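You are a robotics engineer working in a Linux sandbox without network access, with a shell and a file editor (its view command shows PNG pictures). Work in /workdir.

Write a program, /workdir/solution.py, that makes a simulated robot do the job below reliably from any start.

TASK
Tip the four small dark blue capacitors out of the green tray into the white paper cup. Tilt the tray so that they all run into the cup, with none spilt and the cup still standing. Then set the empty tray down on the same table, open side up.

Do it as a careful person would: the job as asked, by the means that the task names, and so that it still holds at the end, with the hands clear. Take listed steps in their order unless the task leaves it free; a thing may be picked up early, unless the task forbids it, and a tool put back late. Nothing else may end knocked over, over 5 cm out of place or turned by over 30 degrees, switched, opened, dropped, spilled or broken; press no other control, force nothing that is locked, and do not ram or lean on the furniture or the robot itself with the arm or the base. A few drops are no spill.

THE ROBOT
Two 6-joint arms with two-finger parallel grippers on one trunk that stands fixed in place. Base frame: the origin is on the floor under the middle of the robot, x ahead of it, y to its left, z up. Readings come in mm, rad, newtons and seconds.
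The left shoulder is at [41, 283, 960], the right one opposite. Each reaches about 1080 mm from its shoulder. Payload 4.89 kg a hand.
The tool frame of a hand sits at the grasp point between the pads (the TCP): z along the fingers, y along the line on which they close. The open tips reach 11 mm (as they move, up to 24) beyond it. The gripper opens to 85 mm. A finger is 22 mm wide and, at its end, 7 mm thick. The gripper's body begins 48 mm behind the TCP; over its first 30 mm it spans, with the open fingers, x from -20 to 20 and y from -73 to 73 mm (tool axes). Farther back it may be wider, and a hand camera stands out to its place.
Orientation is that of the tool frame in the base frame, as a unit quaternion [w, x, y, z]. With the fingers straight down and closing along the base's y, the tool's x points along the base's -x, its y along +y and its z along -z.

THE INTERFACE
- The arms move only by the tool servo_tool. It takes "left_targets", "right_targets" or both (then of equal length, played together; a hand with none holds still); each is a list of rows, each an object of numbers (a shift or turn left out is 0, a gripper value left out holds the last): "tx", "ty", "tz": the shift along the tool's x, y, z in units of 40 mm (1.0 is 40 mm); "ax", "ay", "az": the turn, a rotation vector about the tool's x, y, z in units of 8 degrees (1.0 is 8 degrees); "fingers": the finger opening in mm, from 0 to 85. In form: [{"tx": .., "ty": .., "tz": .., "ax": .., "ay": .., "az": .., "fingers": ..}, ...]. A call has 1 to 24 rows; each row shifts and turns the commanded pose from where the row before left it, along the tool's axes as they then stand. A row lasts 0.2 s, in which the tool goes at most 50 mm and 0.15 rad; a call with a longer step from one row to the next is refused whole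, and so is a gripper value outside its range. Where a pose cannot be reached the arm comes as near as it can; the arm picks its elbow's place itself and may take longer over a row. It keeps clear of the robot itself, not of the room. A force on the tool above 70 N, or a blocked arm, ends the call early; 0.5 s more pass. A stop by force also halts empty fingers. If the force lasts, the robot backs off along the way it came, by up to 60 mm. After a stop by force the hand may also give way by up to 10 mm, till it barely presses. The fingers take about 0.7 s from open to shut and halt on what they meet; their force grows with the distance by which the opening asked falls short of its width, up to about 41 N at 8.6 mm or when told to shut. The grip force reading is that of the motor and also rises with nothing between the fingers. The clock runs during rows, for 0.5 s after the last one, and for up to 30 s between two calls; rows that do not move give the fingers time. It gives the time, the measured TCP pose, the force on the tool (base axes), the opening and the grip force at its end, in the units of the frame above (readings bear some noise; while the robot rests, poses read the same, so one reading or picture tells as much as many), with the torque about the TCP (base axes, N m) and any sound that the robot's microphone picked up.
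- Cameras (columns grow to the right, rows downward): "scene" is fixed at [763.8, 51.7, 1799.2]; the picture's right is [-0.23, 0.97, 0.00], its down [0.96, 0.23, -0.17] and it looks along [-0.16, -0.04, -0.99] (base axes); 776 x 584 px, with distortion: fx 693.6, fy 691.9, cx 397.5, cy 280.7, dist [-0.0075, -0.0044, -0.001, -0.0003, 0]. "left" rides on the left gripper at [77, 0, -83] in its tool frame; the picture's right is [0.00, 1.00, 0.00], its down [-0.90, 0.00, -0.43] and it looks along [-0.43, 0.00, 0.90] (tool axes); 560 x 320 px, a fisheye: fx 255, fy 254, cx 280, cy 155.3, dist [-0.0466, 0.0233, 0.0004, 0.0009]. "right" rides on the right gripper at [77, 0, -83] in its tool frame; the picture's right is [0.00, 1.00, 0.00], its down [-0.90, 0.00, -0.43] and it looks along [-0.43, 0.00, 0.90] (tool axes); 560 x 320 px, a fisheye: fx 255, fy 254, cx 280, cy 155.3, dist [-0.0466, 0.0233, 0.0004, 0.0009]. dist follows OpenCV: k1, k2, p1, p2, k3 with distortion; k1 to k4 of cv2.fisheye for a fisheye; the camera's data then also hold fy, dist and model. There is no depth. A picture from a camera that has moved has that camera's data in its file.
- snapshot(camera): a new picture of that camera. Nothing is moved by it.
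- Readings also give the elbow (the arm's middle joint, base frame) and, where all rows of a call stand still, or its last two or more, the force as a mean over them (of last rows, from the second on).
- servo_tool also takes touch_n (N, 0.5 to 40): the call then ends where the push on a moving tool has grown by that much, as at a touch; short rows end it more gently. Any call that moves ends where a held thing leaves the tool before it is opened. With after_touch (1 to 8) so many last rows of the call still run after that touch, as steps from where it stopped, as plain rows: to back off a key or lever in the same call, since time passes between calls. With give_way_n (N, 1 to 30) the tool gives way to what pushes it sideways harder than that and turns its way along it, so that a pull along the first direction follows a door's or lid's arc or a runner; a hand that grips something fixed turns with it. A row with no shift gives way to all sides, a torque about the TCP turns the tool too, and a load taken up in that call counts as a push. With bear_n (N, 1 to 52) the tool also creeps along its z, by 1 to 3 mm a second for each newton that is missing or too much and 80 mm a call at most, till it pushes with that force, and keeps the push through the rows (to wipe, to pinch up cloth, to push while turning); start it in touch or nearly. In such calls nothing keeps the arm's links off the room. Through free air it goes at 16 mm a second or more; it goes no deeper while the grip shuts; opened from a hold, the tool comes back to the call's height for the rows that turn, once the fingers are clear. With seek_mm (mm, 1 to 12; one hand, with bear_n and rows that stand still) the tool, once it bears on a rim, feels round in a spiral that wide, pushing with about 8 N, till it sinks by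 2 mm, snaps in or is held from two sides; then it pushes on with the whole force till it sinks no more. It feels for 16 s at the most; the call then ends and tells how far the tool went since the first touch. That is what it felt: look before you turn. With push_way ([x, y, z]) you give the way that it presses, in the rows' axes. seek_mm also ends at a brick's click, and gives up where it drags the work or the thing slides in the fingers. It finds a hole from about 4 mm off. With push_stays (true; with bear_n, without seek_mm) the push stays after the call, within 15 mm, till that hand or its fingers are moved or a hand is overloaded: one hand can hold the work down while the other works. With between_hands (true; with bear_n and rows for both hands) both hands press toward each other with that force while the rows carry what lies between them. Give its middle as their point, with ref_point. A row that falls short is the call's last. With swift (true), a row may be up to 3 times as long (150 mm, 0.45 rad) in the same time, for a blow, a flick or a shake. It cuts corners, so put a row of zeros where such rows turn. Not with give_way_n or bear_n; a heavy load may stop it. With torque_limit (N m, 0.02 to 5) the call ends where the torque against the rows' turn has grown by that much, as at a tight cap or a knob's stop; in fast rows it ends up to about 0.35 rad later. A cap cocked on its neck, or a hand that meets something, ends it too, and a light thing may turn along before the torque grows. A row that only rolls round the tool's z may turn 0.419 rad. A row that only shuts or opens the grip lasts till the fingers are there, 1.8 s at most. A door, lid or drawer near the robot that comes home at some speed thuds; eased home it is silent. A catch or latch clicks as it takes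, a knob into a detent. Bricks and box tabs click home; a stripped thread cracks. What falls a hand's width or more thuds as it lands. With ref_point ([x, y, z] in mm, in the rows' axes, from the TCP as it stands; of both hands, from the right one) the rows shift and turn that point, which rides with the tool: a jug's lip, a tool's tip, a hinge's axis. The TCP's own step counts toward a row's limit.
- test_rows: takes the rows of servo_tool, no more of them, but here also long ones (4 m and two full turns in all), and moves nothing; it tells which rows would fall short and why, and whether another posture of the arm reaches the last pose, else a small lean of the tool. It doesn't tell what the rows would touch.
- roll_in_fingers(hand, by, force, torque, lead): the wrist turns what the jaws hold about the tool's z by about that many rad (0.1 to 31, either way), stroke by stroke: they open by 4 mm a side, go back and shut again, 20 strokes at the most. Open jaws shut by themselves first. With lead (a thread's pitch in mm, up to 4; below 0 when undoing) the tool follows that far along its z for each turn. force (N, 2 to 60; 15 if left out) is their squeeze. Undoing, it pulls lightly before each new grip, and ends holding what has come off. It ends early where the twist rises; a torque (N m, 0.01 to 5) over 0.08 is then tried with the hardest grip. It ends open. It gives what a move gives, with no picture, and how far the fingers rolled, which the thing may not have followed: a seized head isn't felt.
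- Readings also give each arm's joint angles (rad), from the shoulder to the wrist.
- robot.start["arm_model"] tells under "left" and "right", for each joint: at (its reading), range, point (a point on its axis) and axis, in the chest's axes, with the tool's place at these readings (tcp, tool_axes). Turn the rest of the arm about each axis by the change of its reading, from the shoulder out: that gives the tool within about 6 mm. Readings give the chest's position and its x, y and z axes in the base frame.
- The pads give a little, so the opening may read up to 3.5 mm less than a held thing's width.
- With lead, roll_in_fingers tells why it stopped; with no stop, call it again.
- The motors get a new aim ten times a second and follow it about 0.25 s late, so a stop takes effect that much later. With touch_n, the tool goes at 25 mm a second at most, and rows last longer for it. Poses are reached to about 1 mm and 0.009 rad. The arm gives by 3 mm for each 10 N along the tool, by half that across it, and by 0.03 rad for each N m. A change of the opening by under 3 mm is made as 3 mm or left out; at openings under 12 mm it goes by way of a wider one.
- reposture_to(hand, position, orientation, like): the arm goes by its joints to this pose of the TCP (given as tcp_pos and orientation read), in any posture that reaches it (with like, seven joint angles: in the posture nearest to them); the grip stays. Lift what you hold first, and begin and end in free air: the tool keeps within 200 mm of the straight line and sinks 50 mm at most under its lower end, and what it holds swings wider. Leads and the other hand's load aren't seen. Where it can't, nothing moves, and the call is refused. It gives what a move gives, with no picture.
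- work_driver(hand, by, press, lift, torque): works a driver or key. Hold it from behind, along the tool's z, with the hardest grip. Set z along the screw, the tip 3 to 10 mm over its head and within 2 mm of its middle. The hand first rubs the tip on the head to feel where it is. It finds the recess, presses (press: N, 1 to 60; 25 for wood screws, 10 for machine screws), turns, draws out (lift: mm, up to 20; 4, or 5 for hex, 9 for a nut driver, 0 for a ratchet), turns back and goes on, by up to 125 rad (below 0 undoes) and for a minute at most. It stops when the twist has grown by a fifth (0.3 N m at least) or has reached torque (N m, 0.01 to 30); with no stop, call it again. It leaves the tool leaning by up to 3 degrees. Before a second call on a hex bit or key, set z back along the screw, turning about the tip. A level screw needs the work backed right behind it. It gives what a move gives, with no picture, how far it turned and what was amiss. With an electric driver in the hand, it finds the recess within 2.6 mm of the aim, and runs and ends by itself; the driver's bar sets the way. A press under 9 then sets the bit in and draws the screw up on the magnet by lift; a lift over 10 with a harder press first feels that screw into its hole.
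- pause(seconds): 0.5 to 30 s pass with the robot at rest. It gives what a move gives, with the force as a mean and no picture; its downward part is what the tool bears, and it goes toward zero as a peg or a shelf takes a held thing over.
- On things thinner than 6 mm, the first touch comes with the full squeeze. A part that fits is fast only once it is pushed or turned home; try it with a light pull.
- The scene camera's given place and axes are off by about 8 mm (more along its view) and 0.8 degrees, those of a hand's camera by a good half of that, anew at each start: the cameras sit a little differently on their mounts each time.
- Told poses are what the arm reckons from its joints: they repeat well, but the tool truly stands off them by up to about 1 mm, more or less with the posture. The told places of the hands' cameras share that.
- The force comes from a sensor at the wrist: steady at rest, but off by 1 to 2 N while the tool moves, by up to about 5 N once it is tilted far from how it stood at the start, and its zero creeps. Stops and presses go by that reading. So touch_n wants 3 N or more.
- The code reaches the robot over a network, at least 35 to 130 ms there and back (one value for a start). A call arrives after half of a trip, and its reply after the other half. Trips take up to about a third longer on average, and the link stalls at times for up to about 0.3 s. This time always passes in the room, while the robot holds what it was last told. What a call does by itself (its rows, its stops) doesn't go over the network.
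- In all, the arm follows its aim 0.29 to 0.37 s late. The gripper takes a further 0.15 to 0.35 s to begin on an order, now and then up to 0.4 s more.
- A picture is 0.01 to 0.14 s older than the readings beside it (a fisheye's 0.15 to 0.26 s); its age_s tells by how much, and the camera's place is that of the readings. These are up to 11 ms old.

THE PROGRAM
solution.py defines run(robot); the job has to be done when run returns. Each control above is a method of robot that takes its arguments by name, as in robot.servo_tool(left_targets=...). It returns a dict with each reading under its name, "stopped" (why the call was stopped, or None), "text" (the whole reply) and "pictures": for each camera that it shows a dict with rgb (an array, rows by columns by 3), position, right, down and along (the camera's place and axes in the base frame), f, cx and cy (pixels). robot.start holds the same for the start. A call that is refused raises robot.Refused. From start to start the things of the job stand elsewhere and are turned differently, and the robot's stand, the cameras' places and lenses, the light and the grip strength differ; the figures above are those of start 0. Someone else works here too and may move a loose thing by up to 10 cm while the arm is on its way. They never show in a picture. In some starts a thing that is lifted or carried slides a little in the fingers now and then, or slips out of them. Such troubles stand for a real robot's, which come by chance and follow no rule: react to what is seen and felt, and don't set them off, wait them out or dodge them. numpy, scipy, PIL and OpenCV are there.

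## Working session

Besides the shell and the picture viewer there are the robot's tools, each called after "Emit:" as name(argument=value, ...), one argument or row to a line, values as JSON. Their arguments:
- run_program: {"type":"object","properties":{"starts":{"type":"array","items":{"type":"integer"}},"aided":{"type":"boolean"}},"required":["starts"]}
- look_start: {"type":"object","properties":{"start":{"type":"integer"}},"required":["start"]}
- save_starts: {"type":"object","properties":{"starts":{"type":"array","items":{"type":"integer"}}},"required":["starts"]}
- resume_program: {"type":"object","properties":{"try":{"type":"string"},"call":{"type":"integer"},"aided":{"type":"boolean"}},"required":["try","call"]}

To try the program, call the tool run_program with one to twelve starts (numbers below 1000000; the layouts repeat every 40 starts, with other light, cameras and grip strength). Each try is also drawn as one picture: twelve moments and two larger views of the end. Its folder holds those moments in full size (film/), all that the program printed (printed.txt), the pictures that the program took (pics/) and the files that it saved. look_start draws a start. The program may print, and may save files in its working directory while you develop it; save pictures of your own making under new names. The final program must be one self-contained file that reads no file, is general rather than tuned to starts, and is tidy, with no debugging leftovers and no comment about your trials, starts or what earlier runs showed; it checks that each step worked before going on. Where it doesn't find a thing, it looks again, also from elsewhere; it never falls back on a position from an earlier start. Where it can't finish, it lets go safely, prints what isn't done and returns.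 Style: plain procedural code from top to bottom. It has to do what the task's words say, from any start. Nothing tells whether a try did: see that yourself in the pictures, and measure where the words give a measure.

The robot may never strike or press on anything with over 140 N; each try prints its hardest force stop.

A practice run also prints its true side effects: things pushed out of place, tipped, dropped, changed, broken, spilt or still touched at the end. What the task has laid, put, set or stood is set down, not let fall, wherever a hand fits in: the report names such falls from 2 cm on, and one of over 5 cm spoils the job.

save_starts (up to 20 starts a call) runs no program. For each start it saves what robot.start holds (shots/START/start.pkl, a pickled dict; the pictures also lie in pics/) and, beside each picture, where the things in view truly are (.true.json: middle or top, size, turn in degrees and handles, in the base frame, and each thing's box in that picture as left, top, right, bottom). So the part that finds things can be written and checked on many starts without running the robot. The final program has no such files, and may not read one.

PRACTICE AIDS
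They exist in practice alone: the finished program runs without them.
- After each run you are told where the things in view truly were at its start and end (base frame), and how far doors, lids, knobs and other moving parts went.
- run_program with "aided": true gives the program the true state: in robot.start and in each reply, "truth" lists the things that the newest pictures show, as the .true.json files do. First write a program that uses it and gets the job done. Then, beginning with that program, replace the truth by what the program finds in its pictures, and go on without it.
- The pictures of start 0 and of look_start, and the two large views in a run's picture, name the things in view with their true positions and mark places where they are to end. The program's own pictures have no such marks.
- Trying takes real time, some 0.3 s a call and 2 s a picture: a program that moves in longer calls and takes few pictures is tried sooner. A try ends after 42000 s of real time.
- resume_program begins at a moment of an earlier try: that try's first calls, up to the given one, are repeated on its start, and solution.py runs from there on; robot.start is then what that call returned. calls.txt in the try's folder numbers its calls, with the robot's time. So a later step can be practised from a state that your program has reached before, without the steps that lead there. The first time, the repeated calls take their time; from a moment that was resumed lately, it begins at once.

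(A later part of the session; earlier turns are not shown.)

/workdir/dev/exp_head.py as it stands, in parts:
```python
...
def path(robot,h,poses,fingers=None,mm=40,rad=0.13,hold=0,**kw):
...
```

View /workdir/runs/002_start8/film.png

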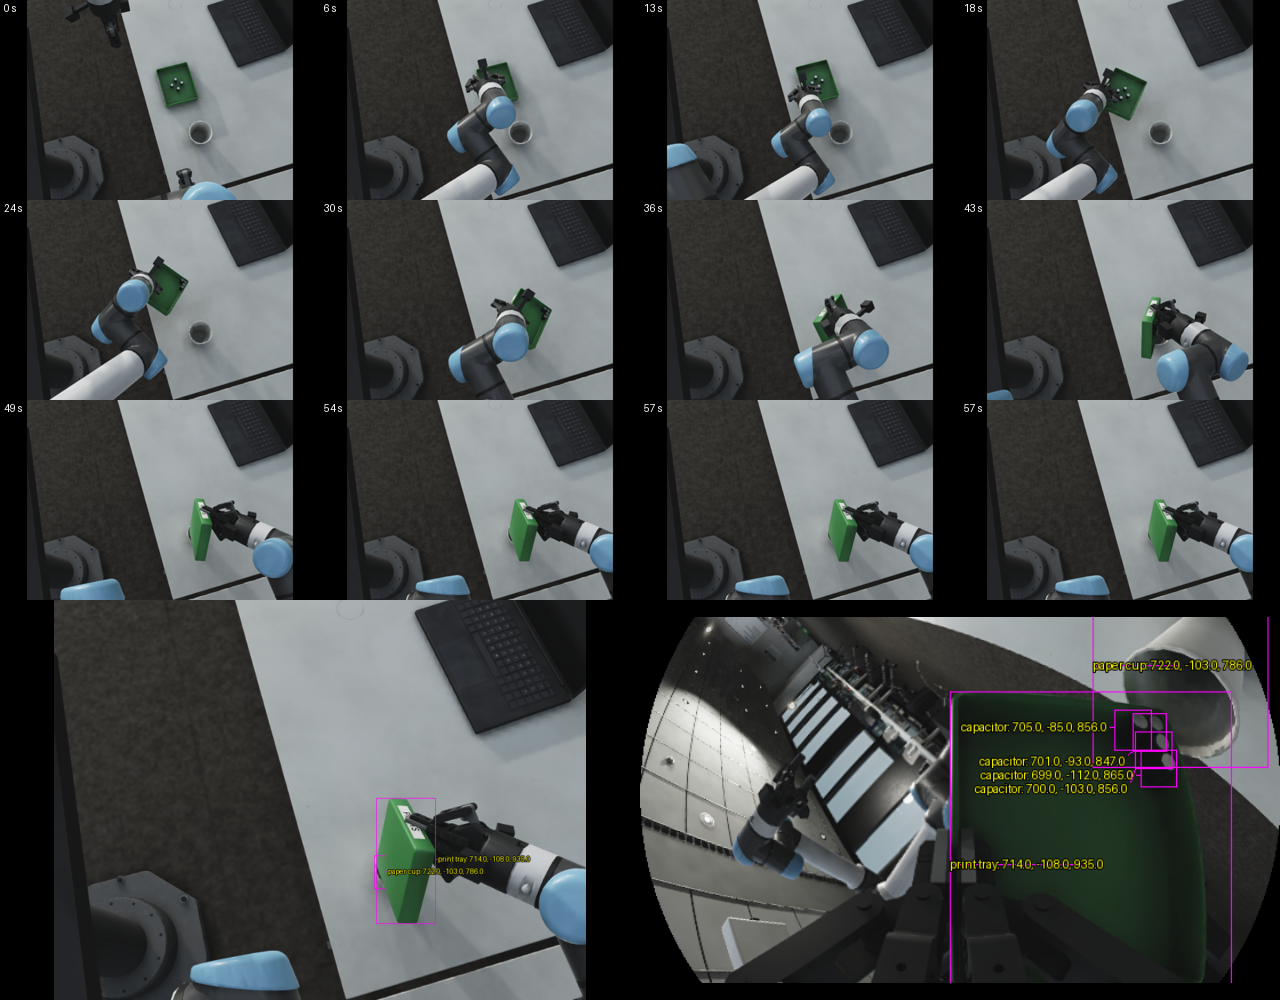

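```bash
cd /workdir; cat > dev/mont.py <<'E'
import sys,pickle
from PIL import Image,ImageDraw
out=sys.argv[1]; cols=int(sys.argv[2]); sc=float(sys.argv[3]); fs=sys.argv[4:]
ims=[]
for f in fs:
    if f.endswith('.pkl'):
        r=pickle.load(open(f,'rb')); im=Image.fromarray(list(r['pictures'].values())[0]['rgb'])
    else: im=Image.open(f).convert('RGB')
    im=im.resize((int(im.width*sc),int(im.height*sc)),Image.BICUBIC); ImageDraw.Draw(im).text((3,3),f[-28:],fill=(255,255,0)); ims.append(im)
w=max(i.width for i in ims);h=max(i.height for i in ims)
W=Image.new('RGB',(w*cols,h*((len(ims)+cols-1)//cols)))
for i,im in enumerate(ims): W.paste(im,(w*(i%cols),h*(i//cols)))
W.save(out)
E
cd runs/002_start8; python3 ../../dev/mont.py ../../dev/m.png 3 1.2 a0.pkl a1.pkl a2.pkl a3.pkl b20.pkl b60.pkl b70.pkl b90.pkl b100.pkl; sed -n 4,28p printed.txt; python3 -c "
import pickle
r=pickle.load(open('a0.pkl','rb'));print({k:v for k,v in r.items() if k!='pictures'}); print({k:v for k,v in r['pictures']['right'].items() if k!='rgb'})
for n in 'a3 b10 b20 b30 b60 b70 b80 b90 b100'.split():
    r=pickle.load(open(n+'.pkl','rb')); print(n,[(t['centre'],t.get('tilt')) for t in r['truth'] if 'centre' in t])
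"
```

```text
clock: 5.5
left_tcp_pos: [481.2, 426.7, 1133.3]
left_orientation: [0.0, 0.001, 1.0, 0.0]
left_ft_force: [-0.4, -0.3, 0.2]
left_wrist_torque: [0.06, -0.06, -0.03]
left_gripper_width: 85.2
left_grasp_force: 0.0
left_joint angles: [-0.34, -0.22, 0.0, 1.789, 1.569, 1.571, -0.34]
left_elbow: [-25.0, 382.9, 1375.0]
right_tcp_pos: [646.4, 109.9, 895.7]
right_orientation: [-0.271, 0.654, 0.654, 0.267]
right_ft_force: [-0.1, -0.1, 0.4]
right_wrist_torque: [0.04, 0.03, -0.06]
right_gripper_width: 30.0
right_grasp_force: 0.0
right_joint angles: [0.354, 0.709, 0.0, 1.545, 2.578, 0.848, 2.051]
right_elbow: [317.0, -318.1, 1283.0]
right joints allow a turn about the tool's z of: [0.873, -5.061]
chest position: [-0.0, -0.1, 959.9]
chest axes: [[1.0, 0.0, -0.0001], [0.0, 1.0, 0.0001], [0.0001, -0.0001, 1.0]] dict_keys(['stopped', 'text', 'clock', 'left_tcp_pos', 'left_orientation', 'left_ft_force', 'left_wrist_torque', 'left_gripper_width', 'left_grasp_force', 'left_joint angles', 'left_elbow', 'right_tcp_pos', 'right_orientation', 'right_ft_force', 'right_wrist_torque', 'right_gripper_width', 'right_grasp_force', 'right_joint angles', 'right_elbow', "right joints allow a turn about the tool's z of", 'chest position', 'chest axes', 'truth', 'pictures']) dict_keys([])
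taken dict_keys(['stopped', 'text', 'taken', 'truth', 'pictures'])
right t 6.7 err [1.  0.3 0.1] [ 0.44 -0.21  0.09] q [0.351, 0.841, 0.0, 1.564, 2.744, 0.838, 2.051] F [-0.2, -0.5, 1.0] [0.04, 0.05, -0.06] w 30.0 0.1
right t 8.6 err [ 0.4 -0.1  2.1] [ 0.   -0.25 -0.45] q [0.353, 0.925, 0.0, 1.56, 2.826, 0.848, 2.059] F [0.2, 0.5, 3.9] [0.07, -0.03, -0.05] w 30.4 0.3
right t 10.2 err [0.5 0.4 2.6] [ 0.08 -0.12  0.3 ] q [0.353, 0.925, 0.0, 1.555, 2.813, 0.843, 2.047] F [0.0, 0.1, 9.4] [0.09, 0.04, -0.04] w 2.9 27.8
clock: 10.2
{'stopped': None, 'text': 'taken', 'taken': '', 'truth': [{'name': 'print tray', 'centre': [710.0, 120.0, 755.0], 'size': [160.0, 130.0, 30.0], 'yaw': -90.0, 'tilt': 0, 'foot_top_z': [740.0, 770.0]}, {'name': 'paper cup', 'centre': [729.0, -101.0, 786.0], 'size': [78.0, 74.0, 92.0], 'yaw': 177.0, 'tilt': 0, 'foot_top_z': [740.0, 832.0]}, {'name': 'capacitor', 'centre': [710.0, 100.0, 755.0], 'size': [13.0, 13.0, 22.0], 'yaw': 180.0, 'tilt': 0, 'foot_top_z': [744.0, 766.0]}, {'name': 'capacitor', 'centre': [710.0, 140.0, 755.0], 'size': [13.0, 13.0, 22.0], 'yaw': 180.0, 'tilt': 0, 'foot_top_z': [744.0, 766.0]}, {'name': 'capacitor', 'centre': [730.0, 120.0, 755.0], 'size': [13.0, 13.0, 22.0], 'yaw': 180.0, 'tilt': 0, 'foot_top_z': [744.0, 766.0]}, {'name': 'capacitor', 'centre': [690.0, 120.0, 755.0], 'size': [13.0, 13.0, 22.0], 'yaw': 180.0, 'tilt': 0, 'foot_top_z': [744.0, 766.0]}, {'name': 'third wall-side table top', 'top': [945.0, 534.0, 740.0], 'size': [1580.0, 690.0], 'yaw': -89.0}]}
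{'position': array([ 647.4,  106.2, 1008.4]), 'right': array([ 1.    ,  0.0019, -0.0027]), 'down': array([ 9.000e-04, -9.437e-01, -3.308e-01]), 'along': array([-0.0031,  0.3308, -0.9437]), 'f': 255.0, 'cx': 280.0, 'cy': 155.3, 'fy': 254.0, 'dist': array([-0.0466,  0.0233,  0.0004,  0.0009]), 'model': 'fisheye', 'age_s': 0.19}
a3 [([709.0, 121.0, 777.0], 1), ([729.0, -101.0, 786.0], 0), ([711.0, 101.0, 777.0], 1), ([711.0, 141.0, 776.0], 1), ([731.0, 121.0, 776.0], 1), ([691.0, 120.0, 777.0], 1)]
b10 [([637.0, 69.0, 839.0], 10), ([729.0, -101.0, 786.0], 0), ([627.0, 52.0, 841.0], 10), ([651.0, 84.0, 836.0], 10), ([654.0, 55.0, 836.0], 10), ([623.0, 80.0, 841.0], 10)]
b20 [([637.0, 82.0, 855.0], 19), ([729.0, -101.0, 786.0], 0), ([705.0, 74.0, 832.0], 19), ([722.0, 91.0, 827.0], 19), ([713.0, 82.0, 829.0], 19), ([714.0, 101.0, 829.0], 19)]
b30 [([639.0, 82.0, 856.0], 19), ([729.0, -101.0, 786.0], 0), ([706.0, 74.0, 833.0], 19), ([724.0, 92.0, 827.0], 19), ([715.0, 83.0, 830.0], 19), ([715.0, 101.0, 830.0], 19)]
b60 [([644.0, 82.0, 859.0], 21), ([729.0, -101.0, 786.0], 0), ([710.0, 74.0, 833.0], 21), ([727.0, 91.0, 827.0], 21), ([719.0, 82.0, 830.0], 21), ([719.0, 101.0, 830.0], 21)]
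b70 [([691.0, -91.0, 924.0], 61), ([722.0, -103.0, 786.0], 0), ([722.0, -105.0, 861.0], 61), ([737.0, -91.0, 847.0], 61), ([730.0, -98.0, 854.0], 61), ([736.0, -81.0, 855.0], 61)]
b80 [([687.0, -93.0, 935.0], 79), ([722.0, -103.0, 786.0], 0), ([696.0, -104.0, 865.0], 79), ([707.0, -88.0, 848.0], 79), ([702.0, -96.0, 857.0], 79), ([710.0, -80.0, 857.0], 79)]
b90 [([701.0, -102.0, 937.0], 90), ([722.0, -103.0, 786.0], 0), ([698.0, -109.0, 866.0], 90), ([705.0, -92.0, 848.0], 90), ([702.0, -101.0, 857.0], 90), ([708.0, -84.0, 857.0], 90)]
b100 [([718.0, -108.0, 938.0], 99), ([722.0, -103.0, 786.0], 0), ([705.0, -112.0, 868.0], 99), ([707.0, -94.0, 850.0], 99), ([706.0, -103.0, 858.0], 99), ([711.0, -86.0, 859.0], 99), ([808.0, -455.0, 749.0], 0)]
```

View /workdir/dev/m.png

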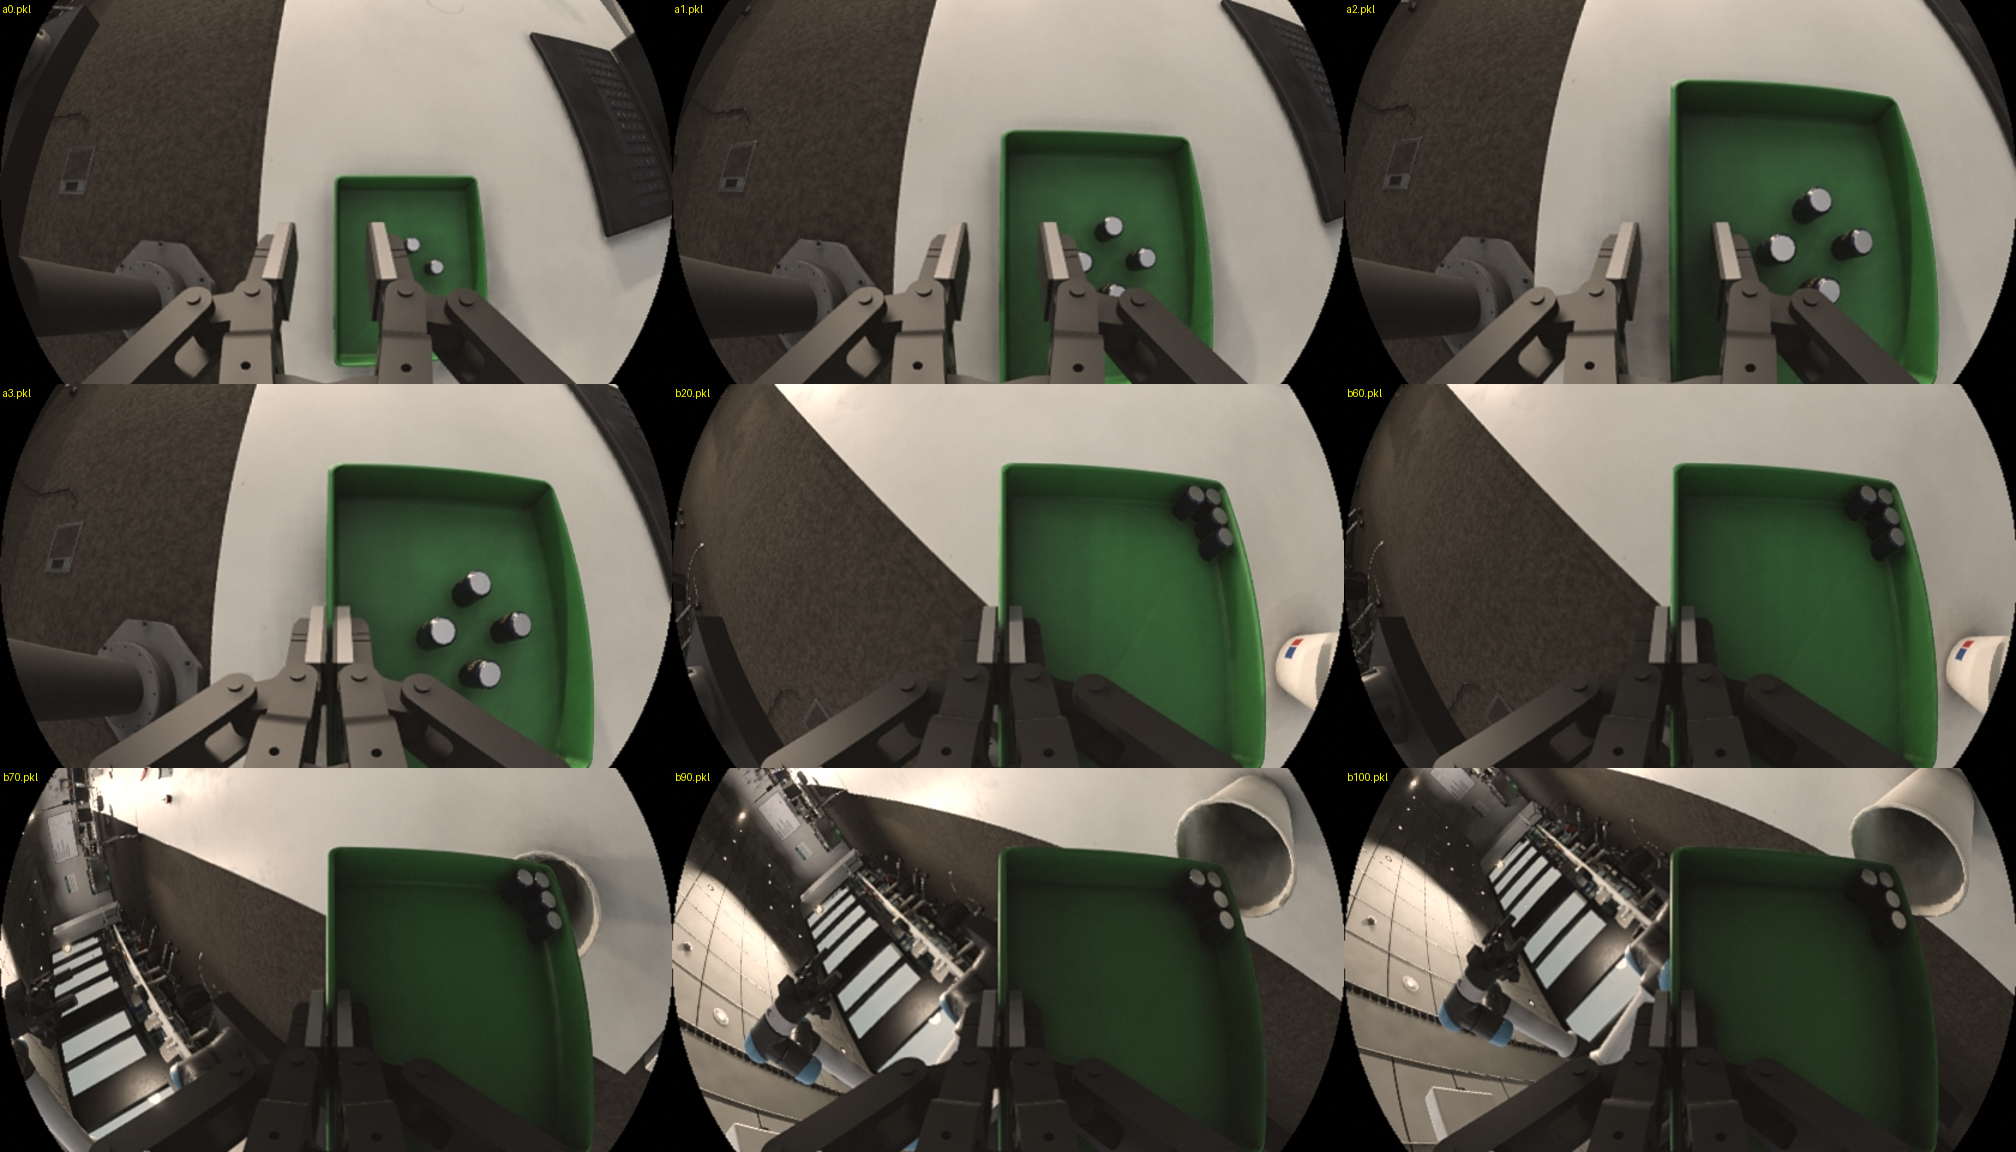

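```bash
cd /workdir; cat > dev/vk.py <<'E'
import numpy as np, pickle
from scipy.spatial.transform import Rotation as Rot
np.set_printoptions(suppress=True,linewidth=200,precision=2)
Z=np.array([0,0,1.]);X=np.array([1.,0,0]);Y=np.array([0,1.,0])
def turn(v): return Rot.from_rotvec(v).as_matrix()
def turn_of(R): return Rot.from_matrix(R).as_rotvec()
def arm_of(st,side):
    m=st['arm_model'][side]; k=[0,1,3,4,5,6]
    C=np.array(st['chest axes']); c=np.array(st['chest position'])
    return dict(q=np.array(m['at'])[k],rng=np.array(m['range'])[k],P=np.array(m['point'])[k]@C+c,A=np.array(m['axis'])[k]@C,t=np.array(m['tcp'])@C+c,R=(np.array(m['tool_axes'])@C).T)
def fk(a,q):
    n=len(q); R=np.tile(np.eye(3),(n,1,1)); p=np.zeros((n,3)); P=[];A=[]
    for i in range(6):
        Pi=R@a['P'][i]+p; Ai=R@a['A'][i]; P.append(Pi);A.append(Ai)
        R=turn(Ai*(q[:,i]-a['q'][i])[:,None])@R; p=Pi-R@a['P'][i]
    return R@a['t']+p,R@a['R'],np.stack(P,1),np.stack(A,1)
def ik(a,q,p,R,n=6):
    q=q.copy()
    for it in range(n+1):
        t,T,P,A=fk(a,q)
        e=np.c_[(p-t)/300,turn_of(R@T.transpose(0,2,1))]
        if it==n: break
        Jt=np.concatenate([np.cross(A,t[:,None]-P)/300,A],2)
        d=np.linalg.solve(Jt@Jt.transpose(0,2,1)+1e-3*np.eye(6),Jt@e[...,None])[...,0]
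        q+=d/np.maximum(1,np.abs(d).max(1)/0.5)[:,None]
    return q,np.linalg.norm(e,axis=1),P
E
cat > dev/search3.py <<'E'
import sys; sys.path.insert(0,'dev')
from vk import *
import itertools
st=pickle.load(open('shots/0/start.pkl','rb'))
arms={s:arm_of(st,s) for s in('left','right')}
TH=np.radians([0,20,40,60,75,90,110,130])
def margins(a,q,e,P,p,R):
    lim=np.minimum(q-a['rng'][:,0],a['rng'][:,1]-q)
    lim[:,2]=(q[:,2]-0.25)*0.5; lim[:,5]*=1.5
    pts=np.stack([P[:,2],P[:,3],P[:,4],P[:,5],p+R@[0,0,-242],p+R@[77,0,-83]],1)
    clr=(pts[:,:,2]-740-np.array([60,60,55,45,55,25])).min(1)
    return np.c_[lim.min(1)/0.3,(np.abs(np.sin(q[:,4]))-0.15)/0.4,clr/30,np.where(e<0.01,9,-1)]
def plan(side,tray,cup,yaw=0,cams=((45,1),(30,1),(30,-1)),corners=(1,)):
    a=arms[side]; half=np.array([65,80,0.]); T=turn(Z*yaw)
    G=[]
    for n in (X,-X,Y,-Y):
        for sg in(1,-1):
            t=np.cross(Z,n)*sg
            for lam,cu in cams:
              for c in corners:
                l=np.radians(lam)
                z=t*np.sin(l)-Z*np.cos(l); x=(t*np.cos(l)+Z*np.sin(l))*cu; R=np.c_[x,np.cross(z,x),z]
                cs=t-n*c
                G.append((tray+T@(n*half+Z*31),T@R,tray+T@(cs*half+Z*30),T@cs/2**.5,(side,tuple(n[:2].astype(int).tolist()),tuple(t[:2].astype(int).tolist()),lam,cu,c)))
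    g=np.array([x[0] for x in G]);R=np.array([x[1] for x in G])
    q=np.tile(a['q'],(len(G),1))
    w=np.arctan2(-R[:,0,1],R[:,1,1]); q[:,5]+=w*(1 if side=='left' else -1)
    q,e,P=ik(a,q,g+Z*100,R,25); q[:,5]=(q[:,5]+np.pi)%(2*np.pi)-np.pi
    m=margins(a,q,e,P,g+Z*100,R).min(1)
    q,e,P=ik(a,q,g,R); m=np.minimum(m,margins(a,q,e,P,g,R).min(1))
    out={}
    idx=[(i,y0,y1) for i in range(len(G)) if m[i]>0 for y0 in range(-90,91,30) for y1 in range(-120,121,30)]
    if not idx: return out
    i,y0,y1=np.array(idx).T
    Q=q[i];M=m[i];gg=g[i];RR=R[i];c=np.array([x[2] for x in G])[i];d=np.array([x[3] for x in G])[i]
    for th in TH:
        f=th/TH[-1]; f0=min(1,th/np.radians(40))
        yw=np.radians(y0*f0+y1*f)
        W=turn(Z*yw[:,None])@turn(np.cross(Z,d)*th)
        k=np.clip((th-np.radians(20))/np.radians(40),0,1)
        cc=(1-k)*(c+Z*30)+k*(cup+Z*(100+30*max(0,np.cos(th))))
        p=cc+(W@(gg-c)[...,None])[...,0]
        Q,e,P=ik(a,Q,p,W@RR); M=np.minimum(M,margins(a,Q,e,P,p,W@RR).min(1))
    for j in range(len(i)):
        k=G[i[j]][4]
        if k not in out or M[j]>out[k][0]: out[k]=(M[j],m[i[j]],y0[j],y1[j])
    return out
if __name__=='__main__':
  for l in [(860,20),(860,220),(710,20),(710,220),(785,120)]:
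    tr=np.array([*l,740.]); o={}
    for s in arms: o.update(plan(s,tr,tr+[19,-221,0],corners=(1,-1)))
    print(l)
    for k,v in sorted(o.items(),key=lambda kv:-kv[1][0])[:14]: print('  ',k,np.array(v))
E
time python3 dev/search3.py
```

```text
(860, 20)
   ('right', (0, 1), (1, 0), 45, 1, 1) [   0.99    1.1    30.   -120.  ]
   ('right', (1, 0), (0, 1), 45, 1, 1) [  0.26   0.26 -90.    90.  ]
   ('right', (0, 1), (1, 0), 30, 1, 1) [  0.16   0.84   0.   -60.  ]
   ('right', (0, -1), (1, 0), 30, -1, 1) [  0.04   1.31 -30.   120.  ]
   ('right', (0, 1), (1, 0), 30, -1, 1) [  -0.06    0.84   30.   -120.  ]
   ('right', (-1, 0), (0, 1), 45, 1, -1) [-0.19  1.42  0.   90.  ]
   ('right', (0, -1), (1, 0), 45, 1, -1) [ -0.2    0.77   0.   -30.  ]
   ('right', (-1, 0), (0, 1), 30, -1, 1) [  -0.34    1.31  -60.   -120.  ]
   ('left', (1, 0), (0, -1), 45, 1, 1) [ -1.     0.47 -60.    90.  ]
   ('left', (1, 0), (0, -1), 45, 1, -1) [ -1.     0.47 -30.    60.  ]
   ('left', (1, 0), (0, -1), 30, 1, 1) [  -1.     0.1  -90.  -120. ]
   ('left', (1, 0), (0, -1), 30, 1, -1) [ -1.    0.1 -90.  -30. ]
   ('left', (1, 0), (0, -1), 30, -1, 1) [ -1.    0.1 -90.    0. ]
   ('left', (1, 0), (0, -1), 30, -1, -1) [ -1.    0.1 -90.  -30. ]
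(860, 220)
   ('left', (1, 0), (0, -1), 45, 1, 1) [  0.82   0.82  30.   -60.  ]
   ('left', (0, -1), (1, 0), 45, 1, 1) [  0.36   0.36 -30.    90.  ]
   ('left', (0, -1), (1, 0), 30, -1, 1) [ 0.1   1.31 30.   30.  ]
   ('left', (0, -1), (1, 0), 30, 1, 1) [ 0.1   0.47 30.   30.  ]
   ('left', (1, 0), (0, -1), 30, 1, 1) [   0.03    0.74   30.   -120.  ]
   ('left', (1, 0), (0, -1), 30, -1, 1) [   0.03    0.74   30.   -120.  ]
   ('left', (0, 1), (1, 0), 30, -1, 1) [  -0.12    1.31  -30.   -120.  ]
   ('left', (-1, 0), (0, -1), 30, -1, 1) [-0.19  1.31 60.   90.  ]
   ('left', (1, 0), (0, -1), 30, -1, -1) [-0.21  0.74 60.   60.  ]
   ('right', (0, -1), (1, 0), 30, -1, -1) [ -0.22   0.53  30.   -60.  ]
   ('left', (0, 1), (1, 0), 30, -1, -1) [ -0.23   1.31 -30.    60.  ]
   ('left', (-1, 0), (0, 1), 30, -1, 1) [  -0.37    1.31  -90.   -120.  ]
   ('left', (-1, 0), (0, -1), 30, 1, -1) [ -0.67   1.79 -90.   -30.  ]
   ('right', (0, -1), (1, 0), 30, 1, -1) [ -0.88   0.53  30.   -60.  ]
(710, 20)
   ('right', (1, 0), (0, 1), 45, 1, 1) [  1.21   1.42 -60.    60.  ]
   ('right', (0, -1), (1, 0), 30, -1, 1) [   0.96    1.31  -30.   -120.  ]
   ('right', (1, 0), (0, 1), 45, 1, -1) [  0.96   1.42 -30.   -60.  ]
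   ('right', (0, -1), (1, 0), 45, 1, 1) [  0.95   1.09 -60.   -90.  ]
   ('left', (1, 0), (0, -1), 45, 1, 1) [  0.93   1.41  30.   -60.  ]
   ('right', (-1, 0), (0, -1), 30, -1, 1) [  0.93   1.22  30.   -90.  ]
   ('right', (-1, 0), (0, -1), 45, 1, 1) [  0.75   0.82  30.   -90.  ]
   ('right', (0, 1), (1, 0), 45, 1, 1) [  0.63   1.89   0.   -60.  ]
   ('left', (0, -1), (1, 0), 45, 1, 1) [  0.58   1.76 -30.    60.  ]
   ('right', (-1, 0), (0, 1), 45, 1, -1) [ 0.56  1.43 30.   90.  ]
   ('right', (1, 0), (0, 1), 30, 1, -1) [  0.55   1.54 -30.   -60.  ]
   ('right', (-1, 0), (0, -1), 30, -1, -1) [ 0.55  1.22  0.   90.  ]
   ('right', (1, 0), (0, 1), 30, -1, -1) [  0.55   1.31 -90.     0.  ]
   ('right', (-1, 0), (0, 1), 30, -1, 1) [  0.5    1.31 -30.   -90.  ]
(710, 220)
   ('left', (1, 0), (0, 1), 45, 1, 1) [  1.21   1.33 -90.    60.  ]
   ('left', (1, 0), (0, -1), 45, 1, 1) [   1.2     1.41   90.   -120.  ]
   ('right', (1, 0), (0, 1), 45, 1, 1) [  0.9   0.9 -90.  120. ]
   ('left', (0, 1), (-1, 0), 45, 1, 1) [  0.79   0.79 -60.   -30.  ]
   ('right', (0, 1), (1, 0), 45, 1, 1) [   0.66    0.66   30.   -120.  ]
   ('left', (0, -1), (1, 0), 45, 1, 1) [  0.59   0.59 -30.    90.  ]
   ('left', (-1, 0), (0, 1), 45, 1, 1) [  0.49   1.51   0.   120.  ]
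   ('left', (0, 1), (1, 0), 30, -1, 1) [ 0.43  1.31 60.   90.  ]
   ('left', (-1, 0), (0, 1), 30, -1, 1) [  0.38   1.31 -30.    90.  ]
   ('right', (1, 0), (0, 1), 45, 1, -1) [  0.34   0.9    0.   -90.  ]
   ('left', (1, 0), (0, -1), 45, 1, -1) [ 0.33  1.41  0.   90.  ]
   ('left', (1, 0), (0, -1), 30, 1, 1) [   0.3     1.79    0.   -120.  ]
   ('left', (0, 1), (-1, 0), 45, 1, -1) [  0.26   0.79 -30.     0.  ]
   ('left', (0, -1), (-1, 0), 45, 1, 1) [  0.25   0.25 -90.    60.  ]
(785, 120)
   ('left', (1, 0), (0, -1), 45, 1, 1) [   0.98    1.39   60.   -120.  ]
   ('right', (0, 1), (1, 0), 45, 1, 1) [   0.95    0.99   30.   -120.  ]
   ('right', (1, 0), (0, 1), 45, 1, 1) [  0.75   0.75 -90.    90.  ]
   ('left', (0, -1), (1, 0), 45, 1, 1) [  0.64   1.02 -30.    90.  ]
   ('right', (1, 0), (0, 1), 30, 1, -1) [  0.32   0.4  -30.   -90.  ]
   ('right', (1, 0), (0, 1), 30, -1, -1) [  0.31   0.4  -30.   -90.  ]
   ('right', (0, -1), (1, 0), 30, -1, -1) [   0.31    1.31   90.   -120.  ]
   ('right', (0, 1), (1, 0), 30, 1, 1) [  0.31   0.74   0.   -60.  ]
   ('right', (1, 0), (0, 1), 45, 1, -1) [  0.28   0.75 -30.   -60.  ]
   ('right', (0, -1), (1, 0), 30, -1, 1) [  0.19   1.31 -30.   120.  ]
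   ('left', (0, 1), (1, 0), 30, -1, 1) [   0.06    1.31  -60.   -120.  ]
   ('right', (-1, 0), (0, 1), 30, -1, 1) [  0.01   1.31 -90.   -60.  ]
   ('left', (0, -1), (1, 0), 30, -1, 1) [  0.     1.31 -30.    90.  ]
   ('left', (0, 1), (-1, 0), 30, 1, 1) [   0.      0.35    0.   -120.  ]
real	0m4.813s
user	0m4.886s
sys	0m0.076s
```

```bash
cd /workdir; cat > dev/plan.py <<'E'
import numpy as np
from scipy.spatial.transform import Rotation

X, Y, Z = np.eye(3)
TRAY = np.array([160.0, 130.0, 30.0])
WALL, FLOOR = 3.0, 4.0
CUP_RADIUS, CUP_HEIGHT = 38.0, 92.0
LEAN = np.radians(50)
FINGER_DEPTH = 24 * np.cos(LEAN) + 11 * np.sin(LEAN)

def turn(vector):
    return Rotation.from_rotvec(vector).as_matrix()

def frame(rotation=np.eye(3), position=np.zeros(3)):
    shape = np.broadcast_shapes(rotation.shape[:-2], np.shape(position)[:-1])
    pose = np.zeros(shape + (4, 4))
    pose[..., :3, :3], pose[..., :3, 3], pose[..., 3, 3] = rotation, position, 1
    return pose

def place(pose, points):
    return points @ np.swapaxes(pose[..., :3, :3], -1, -2) + pose[..., None, :3, 3]

def wrap(a):
    return (a + np.pi) % (2 * np.pi) - np.pi

def dot(a, b):
    return (a * b).sum(-1)

def unit(v):
    return v / np.maximum(np.linalg.norm(v, axis=-1, keepdims=True), 1e-9)

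def angle(a, b, axis):
    return np.arctan2(dot(np.cross(a, b), axis), dot(a, b) - dot(a, axis) * dot(b, axis))

def arm_model(start, hand):
    model, six = start["arm_model"][hand], [0, 1, 3, 4, 5, 6]
    axes, origin = np.array(start["chest axes"]), np.array(start["chest position"])
    return dict(hand=hand, at=np.array(model["at"])[six], range=np.array(model["range"])[six],
                point=np.array(model["point"])[six] @ axes + origin, axis=unit(np.array(model["axis"])[six] @ axes),
                tool=frame((np.array(model["tool_axes"]) @ axes).T, np.array(model["tcp"]) @ axes + origin))

def posture(arm, tools):
    P, A, home = arm["point"], arm["axis"], arm["tool"]
    x, z, tcp = tools[..., :3, 0], tools[..., :3, 2], tools[..., :3, 3]
    length = dot(home[:3, 3] - P[4], home[:3, 2])
    wrist0, wrist = home[:3, 3] - length * home[:3, 2], tcp - length * z
    out = (wrist - P[0]) * [1, 1, 0]
    sine = np.clip(dot(wrist0 - P[0], A[1]) / np.linalg.norm(out, axis=-1), -1, 1)[..., None]
    across = sine * unit(out) + np.sqrt(1 - sine ** 2) * np.cross(Z, unit(out))
    ahead, ahead0 = np.cross(across, Z), np.cross(A[1], Z)
    fifth = unit(np.cross(across, z)) * np.sign(dot(np.cross(A[1], home[:3, 2]), A[4]))
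    knuckle = wrist - fifth * dot(wrist0 - P[3], A[4])
    upper, fore = (np.hypot(dot(v, ahead0), v[2]) for v in (P[2] - P[1], P[3] - P[2]))
    far, high = dot(knuckle - P[0], ahead), knuckle[..., 2] - P[0, 2]
    bend = np.arccos(np.clip((far ** 2 + high ** 2 - upper ** 2 - fore ** 2) / (2 * upper * fore), -1, 1))
    lift = np.arctan2(far, high) - np.arctan2(fore * np.sin(bend), upper + fore * np.cos(bend))
    pitch = angle(ahead, fifth, across) - angle(ahead0, A[4], A[1])
    at, middle = arm["at"], arm["range"].mean(1)
    joints = np.stack([at[0] + angle(A[1], across, A[0]), lift, bend,
                       at[3] + lift - at[1] + bend - at[2] - pitch,
                       at[4] + angle(across, z, fifth) - angle(A[1], home[:3, 2], A[4]),
                       at[5] + angle(fifth, x, z * dot(A[5], home[:3, 2])) - angle(A[4], home[:3, 0], A[5])], -1)
    elbow = P[0] + upper * (np.sin(lift)[..., None] * ahead + np.cos(lift)[..., None] * Z)
    side = knuckle - across * dot(wrist0 - P[3], A[1])
    balls = [(side + elbow) / 2, side, knuckle, wrist, tcp - 150 * z, tcp - 90 * z, tcp + 77 * x - 83 * z]
    return middle + wrap(joints - middle), np.stack(balls, -2)

BALLS = np.array([55.0, 65.0, 60.0, 55.0, 45.0, 45.0, 35.0])

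def cup_gap(points, cup):
    return np.hypot(np.maximum(np.linalg.norm((points - cup)[..., :2], axis=-1) - CUP_RADIUS, 0), np.maximum(points[..., 2] - cup[2], 0))

def strain(arm, tools, cup):
    joints, balls = posture(arm, tools)
    room = np.minimum(joints - arm["range"][:, 0], arm["range"][:, 1] - joints).min(-1)
    gap = (np.minimum(balls[..., 2] - cup[2] + CUP_HEIGHT, cup_gap(balls, cup)) - BALLS).min(-1)
    margins = np.stack([(room - 0.06) / 0.3, (joints[..., 2] - 0.3) / 0.6, (np.sin(joints[..., 4]) - 0.3) / 0.4, (gap - 10) / 50])
    return np.where(margins.min(0) > 0, (np.maximum(1 - margins, 0) ** 2).sum(0), np.inf), joints

def grips(arm, tray):
    for quarter in range(4):
        half = TRAY[[quarter % 2, 1 - quarter % 2]] / 2
        for side in (1, -1):
            tool = frame(np.c_[[np.cos(LEAN), 0, np.sin(LEAN)], -Y, [np.sin(LEAN), 0, -np.cos(LEAN)]], [0, side * (half[1] - WALL / 2), FLOOR + FINGER_DEPTH + 2])
            yield dict(arm=arm, half=half, tool=tool, corner=np.array([half[0], -side * half[1], TRAY[2]]), way=unit(X - side * Y),
                       rest=tray @ frame(turn(Z * quarter * np.pi / 2)), name=(arm['hand'], quarter, side))

def tray_pose(grip, cup, heading, tilt, share, back, height):
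    rotation = turn(np.multiply.outer(heading, Z)) @ turn(np.cross(Z, grip["way"]) * tilt)
    way = turn(np.multiply.outer(heading, Z)) @ grip["way"]
    over_cup = cup - back * way - rotation @ grip["corner"]
    position = (1 - share) * (grip["rest"][:3, 3] - rotation @ Z * TRAY[2] / 2) + share * over_cup
    lowest = (rotation @ grip["corner"])[..., 2] - TRAY[2] * max(np.cos(tilt), 0)
    position[..., 2] = grip["rest"][2, 3] + height - lowest
    return frame(rotation, position)

HIGH = CUP_HEIGHT + 15
STAGES = [(0, 0, 0, 20), (15, 0, 0, 20), (30, 0, 0, 20), (45, 0, 0, 20), (58, 0, 0, 30), (70, 0, 0, 60), (70, .1, 50, HIGH), (70, .4, 50, HIGH), (70, .7, 50, HIGH), (70, 1, 50, HIGH),
          (80, 1, 15, HIGH)] + [(t, 1, 15, 100) for t in (90, 100, 110, 120)]
HEADINGS = np.radians(np.arange(0, 360, 7.5))

def route(grip, cup, stages, heading):
    headings = heading + HEADINGS
    total, last, choices = np.where(HEADINGS == 0, 0, np.inf), None, []
    swing = np.abs(wrap(HEADINGS[:, None] - HEADINGS))
    for tilt, *rest in stages:
        trays = tray_pose(grip, cup, headings, np.radians(tilt), *rest)
        cost, joints = strain(grip["arm"], trays @ grip["tool"], cup)
        if last is None:
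            total = total + cost
        else:
            step = np.abs(joints[:, None] - last).max(-1)
            limit = np.radians(16 if tilt > 85 else 31)
            options = np.where((step < 1.0) & (swing < limit), total + 0.3 * step ** 2 + 0.3 * (swing / limit) ** 2, np.inf)
            choices.append(options.argmin(1))
            total = options.min(1) + cost
        last = joints
    picks = [total.argmin()]
    for choice in choices[::-1]:
        picks.append(choice[picks[-1]])
    return total.min(), np.unwrap(headings[picks[::-1]])

def best(arms, tray, cup, stages=STAGES):
    out = []
    for arm in arms:
        for g in grips(arm, tray):
            tools = np.stack([frame(position=Z * h) @ g["rest"] @ g["tool"] for h in (0, 50, 110)])
            c, j = strain(arm, tools, cup)
            if not np.isfinite(c.sum()): continue
            cc, hs = route(g, cup, stages, np.arctan2(g["rest"][1, 0], g["rest"][0, 0]))
            out.append((cc + c.sum(), g, hs))
    return sorted(out, key=lambda o: o[0])

if __name__ == "__main__":
    import pickle, time
    np.set_printoptions(suppress=True, linewidth=200, precision=2)
    st = pickle.load(open('shots/8/start.pkl', 'rb'))
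    arms = [arm_model(st, h) for h in ("left", "right")]
    q = [-0.271, 0.654, 0.654, 0.267]
    print(posture(arms[1], frame(Rotation.from_quat(q[1:] + q[:1]).as_matrix(), [646.4, 109.9, 895.7])), '[0.354, 0.709, 0.0, 1.545, 2.578, 0.848, 2.051]')
    print(posture(arms[0], frame(np.diag([-1, 1, -1.]), [481.2, 426.7, 1133.3]))[0], '[-0.34, -0.22, 0.0, 1.789, 1.569, 1.571, -0.34]')
    t0 = time.time()
    for x in (710, 760, 810, 860):
        for y in (20, 70, 120, 170, 220):
            tray = frame(turn(Z * np.pi / 2), [x, y, 740.])
            o = best(arms, tray, np.array([x + 19, y - 221, 832.]))
            print(x, y, [(round(c, 1), g['name']) for c, g, h in o[:4]], np.degrees(o[0][2] - o[0][2][0]).round())
    print(time.time() - t0)
    rng = np.random.default_rng(0)
    for what in ('tray', 'cup', 'cup after'):
        bad = []
        for i in range(150):
            x, y = rng.choice([710, 760, 810, 860]), rng.choice([20, 70, 120, 170, 220])
            a = rng.uniform(0, 6.28); d = rng.uniform(60, 100) * np.array([np.cos(a), np.sin(a), 0]); d[0] = max(d[0], -60)
            tray = frame(turn(Z * (np.pi / 2 + (what == 'tray') * rng.uniform(-.4, .4))), np.array([x, y, 740.]) + d * (what == 'tray'))
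            cup = np.array([x + 19, y - 221, 832.])
            o = best(arms, tray, cup + d * (what == 'cup'))
            c = o[0][0] if o else np.inf
            if what == 'cup after': g = o[0][1]; c = route(g, cup + d, STAGES, o[0][2][0])[0]
            if not np.isfinite(c): bad.append((int(x), int(y), d[:2].round().tolist()))
        print(what, len(bad), bad)
E
python3 dev/plan.py
```

```text
(array([0.35, 0.71, 1.54, 2.58, 0.85, 2.05]), array([[ 460.96, -268.31, 1159.24],
       [ 602.66, -212.31, 1035.85],
       [ 558.72,  -93.2 , 1035.85],
       [ 647.67,  -60.39, 1067.68],
       [ 647.18,    4.36, 1002.29],
       [ 646.87,   46.58,  959.65],
       [ 647.  ,  106.22, 1008.86]])) [0.354, 0.709, 0.0, 1.545, 2.578, 0.848, 2.051]
[-0.34 -0.22  1.79  1.57  1.57 -0.34] [-0.34, -0.22, 0.0, 1.789, 1.569, 1.571, -0.34]
710 20 [(np.float64(0.4), ('left', 2, 1)), (np.float64(0.4), ('right', 3, 1)), (np.float64(0.8), ('left', 3, -1)), (np.float64(1.2), ('right', 0, -1))] [  0.  -8.  -8.  -8.  -8.  -8.  -8.  -8.  -8.  -8. -15. -15. -15. -15. -15.]
710 70 [(np.float64(0.4), ('left', 2, 1)), (np.float64(0.4), ('right', 3, 1)), (np.float64(0.8), ('left', 3, -1)), (np.float64(1.2), ('left', 0, 1))] [  0.  -8.  -8. -15. -15. -15. -15. -15. -15. -15. -15. -15. -15. -15. -15.]
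710 120 [(np.float64(0.4), ('left', 2, 1)), (np.float64(0.4), ('right', 3, 1)), (np.float64(1.0), ('left', 0, 1)), (np.float64(1.0), ('left', 0, -1))] [ 0.  0.  0. -8. -8. -8. -8. -8. -8. -8. -8. -8. -8. -8. -8.]
710 170 [(np.float64(0.3), ('left', 2, 1)), (np.float64(0.4), ('right', 3, 1)), (np.float64(0.6), ('left', 0, -1)), (np.float64(1.0), ('left', 0, 1))] [ 0.  0.  0. -8. -8. -8. -8. -8. -8. -8. -8. -8. -8. -8. -8.]
710 220 [(np.float64(0.3), ('left', 2, 1)), (np.float64(0.5), ('left', 0, -1)), (np.float64(1.0), ('right', 3, 1)), (np.float64(1.0), ('left', 0, 1))] [ 0.  0.  0. -8. -8. -8. -8. -8. -8. -8. -8. -8. -8. -8. -8.]
760 20 [(np.float64(0.5), ('right', 3, 1)), (np.float64(0.8), ('left', 2, 1)), (np.float64(1.1), ('right', 0, -1)), (np.float64(2.4), ('left', 3, -1))] [  0.   0.  -8. -15. -22. -30. -37. -45. -52. -60. -67. -67. -67. -67. -67.]
760 70 [(np.float64(0.4), ('left', 2, 1)), (np.float64(0.4), ('right', 3, 1)), (np.float64(1.4), ('left', 3, -1)), (np.float64(1.5), ('right', 0, -1))] [  0.   0.  -8.  -8.  -8.  -8.  -8.  -8.  -8.  -8. -15. -15. -15. -15. -15.]
760 120 [(np.float64(0.4), ('left', 2, 1)), (np.float64(0.4), ('right', 3, 1)), (np.float64(1.6), ('left', 0, 1)), (np.float64(1.7), ('left', 3, -1))] [ 0.  0.  0. -8. -8. -8. -8. -8. -8. -8. -8. -8. -8. -8. -8.]
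760 170 [(np.float64(0.3), ('left', 2, 1)), (np.float64(0.7), ('right', 3, 1)), (np.float64(1.2), ('left', 0, 1)), (np.float64(1.5), ('left', 0, -1))] [ 0.  0.  0. -8. -8. -8. -8. -8. -8. -8. -8. -8. -8. -8. -8.]
760 220 [(np.float64(0.3), ('left', 2, 1)), (np.float64(0.7), ('left', 0, -1)), (np.float64(1.0), ('left', 0, 1)), (np.float64(1.7), ('left', 2, -1))] [0. 0. 0. 0. 0. 0. 0. 0. 0. 0. 0. 0. 0. 0. 0.]
810 20 [(np.float64(0.6), ('right', 3, 1)), (np.float64(1.1), ('right', 0, -1)), (np.float64(inf), ('left', 2, 1)), (np.float64(inf), ('left', 2, -1))] [  0.   0.  -8. -15. -22. -30. -37. -45. -52. -60. -67. -67. -67. -67. -67.]
810 70 [(np.float64(0.4), ('right', 3, 1)), (np.float64(1.1), ('left', 2, 1)), (np.float64(1.8), ('right', 0, -1)), (np.float64(inf), ('left', 0, 1))] [  0.   0.  -8. -15. -22. -30. -37. -45. -45. -52. -60. -60. -60. -60. -60.]
810 120 [(np.float64(0.5), ('left', 2, 1)), (np.float64(0.7), ('right', 3, 1)), (np.float64(2.7), ('left', 3, -1)), (np.float64(inf), ('left', 0, 1))] [ 0.  0.  0.  0.  0.  0.  0.  0.  0.  0. -8. -8. -8. -8. -8.]
810 170 [(np.float64(0.4), ('left', 2, 1)), (np.float64(2.6), ('left', 0, 1)), (np.float64(3.1), ('left', 3, -1)), (np.float64(3.4), ('left', 2, -1))] [ 0.  0.  0.  0.  0.  0.  0.  0.  0.  0. -8. -8. -8. -8. -8.]
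810 220 [(np.float64(0.3), ('left', 2, 1)), (np.float64(1.9), ('left', 0, 1)), (np.float64(2.5), ('left', 2, -1)), (np.float64(3.0), ('left', 0, -1))] [0. 0. 0. 0. 0. 0. 0. 0. 0. 0. 0. 0. 0. 0. 0.]
860 20 [(np.float64(0.8), ('right', 3, 1)), (np.float64(3.0), ('right', 0, -1)), (np.float64(inf), ('left', 2, 1)), (np.float64(inf), ('left', 2, -1))] [  0.   0.  -8. -15. -22. -30. -37. -45. -52. -60. -67. -67. -67. -67. -67.]
860 70 [(np.float64(1.2), ('right', 3, 1)), (np.float64(inf), ('left', 2, 1)), (np.float64(inf), ('left', 2, -1)), (np.float64(inf), ('left', 3, -1))] [  0.   0.  -8. -15. -30. -37. -45. -52. -52. -52. -60. -60. -60. -60. -60.]
860 120 [(np.float64(2.0), ('left', 2, 1)), (np.float64(4.6), ('right', 3, 1)), (np.float64(inf), ('left', 0, 1)), (np.float64(inf), ('left', 2, -1))] [  0.   0.   0.   0.   0.   0.   0.   0.   0.   8. -15. -22. -22. -22. -22.]
860 170 [(np.float64(0.9), ('left', 2, 1)), (np.float64(4.7), ('left', 3, -1)), (np.float64(inf), ('left', 0, 1)), (np.float64(inf), ('left', 2, -1))] [ 0.  0.  0.  0.  0.  0.  0.  0.  0.  0. -8. -8. -8. -8. -8.]
860 220 [(np.float64(0.6), ('left', 2, 1)), (np.float64(inf), ('left', 0, 1)), (np.float64(inf), ('left', 2, -1)), (np.float64(inf), ('right', 0, 1))] [0. 0. 0. 0. 0. 0. 0. 0. 0. 0. 0. 0. 0. 0. 0.]
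1.61433744430542
tray 17 [(860, 120, [20.0, -66.0]), (860, 70, [-32.0, -60.0]), (860, 170, [98.0, -3.0]), (860, 20, [65.0, -75.0]), (860, 70, [-60.0, -19.0]), (860, 70, [5.0, 95.0]), (860, 120, [84.0, 53.0]), (860, 70, [33.0, 80.0]), (860, 20, [80.0, -36.0]), (810, 70, [97.0, -5.0]), (860, 20, [34.0, 92.0]), (860, 170, [79.0, -49.0]), (860, 70, [59.0, -24.0]), (860, 70, [70.0, -4.0]), (860, 120, [27.0, -63.0]), (860, 20, [72.0, 38.0]), (860, 170, [23.0, -80.0])]
cup 10 [(860, 220, [88.0, 8.0]), (860, 170, [64.0, 6.0]), (860, 220, [74.0, 7.0]), (860, 220, [52.0, -63.0]), (860, 70, [94.0, 28.0]), (860, 220, [83.0, -40.0]), (860, 170, [39.0, -60.0]), (860, 170, [67.0, 22.0]), (860, 220, [96.0, 1.0]), (860, 170, [57.0, -25.0])]
cup after 13 [(860, 170, [85.0, 4.0]), (860, 120, [14.0, -93.0]), (860, 120, [77.0, 28.0]), (860, 120, [41.0, 44.0]), (710, 20, [27.0, -81.0]), (860, 170, [80.0, -42.0]), (810, 120, [77.0, -41.0]), (760, 70, [61.0, -49.0]), (810, 170, [91.0, -23.0]), (810, 120, [72.0, -14.0]), (860, 120, [57.0, 70.0]), (810, 120, [22.0, -67.0]), (760, 70, [38.0, -58.0])]
```

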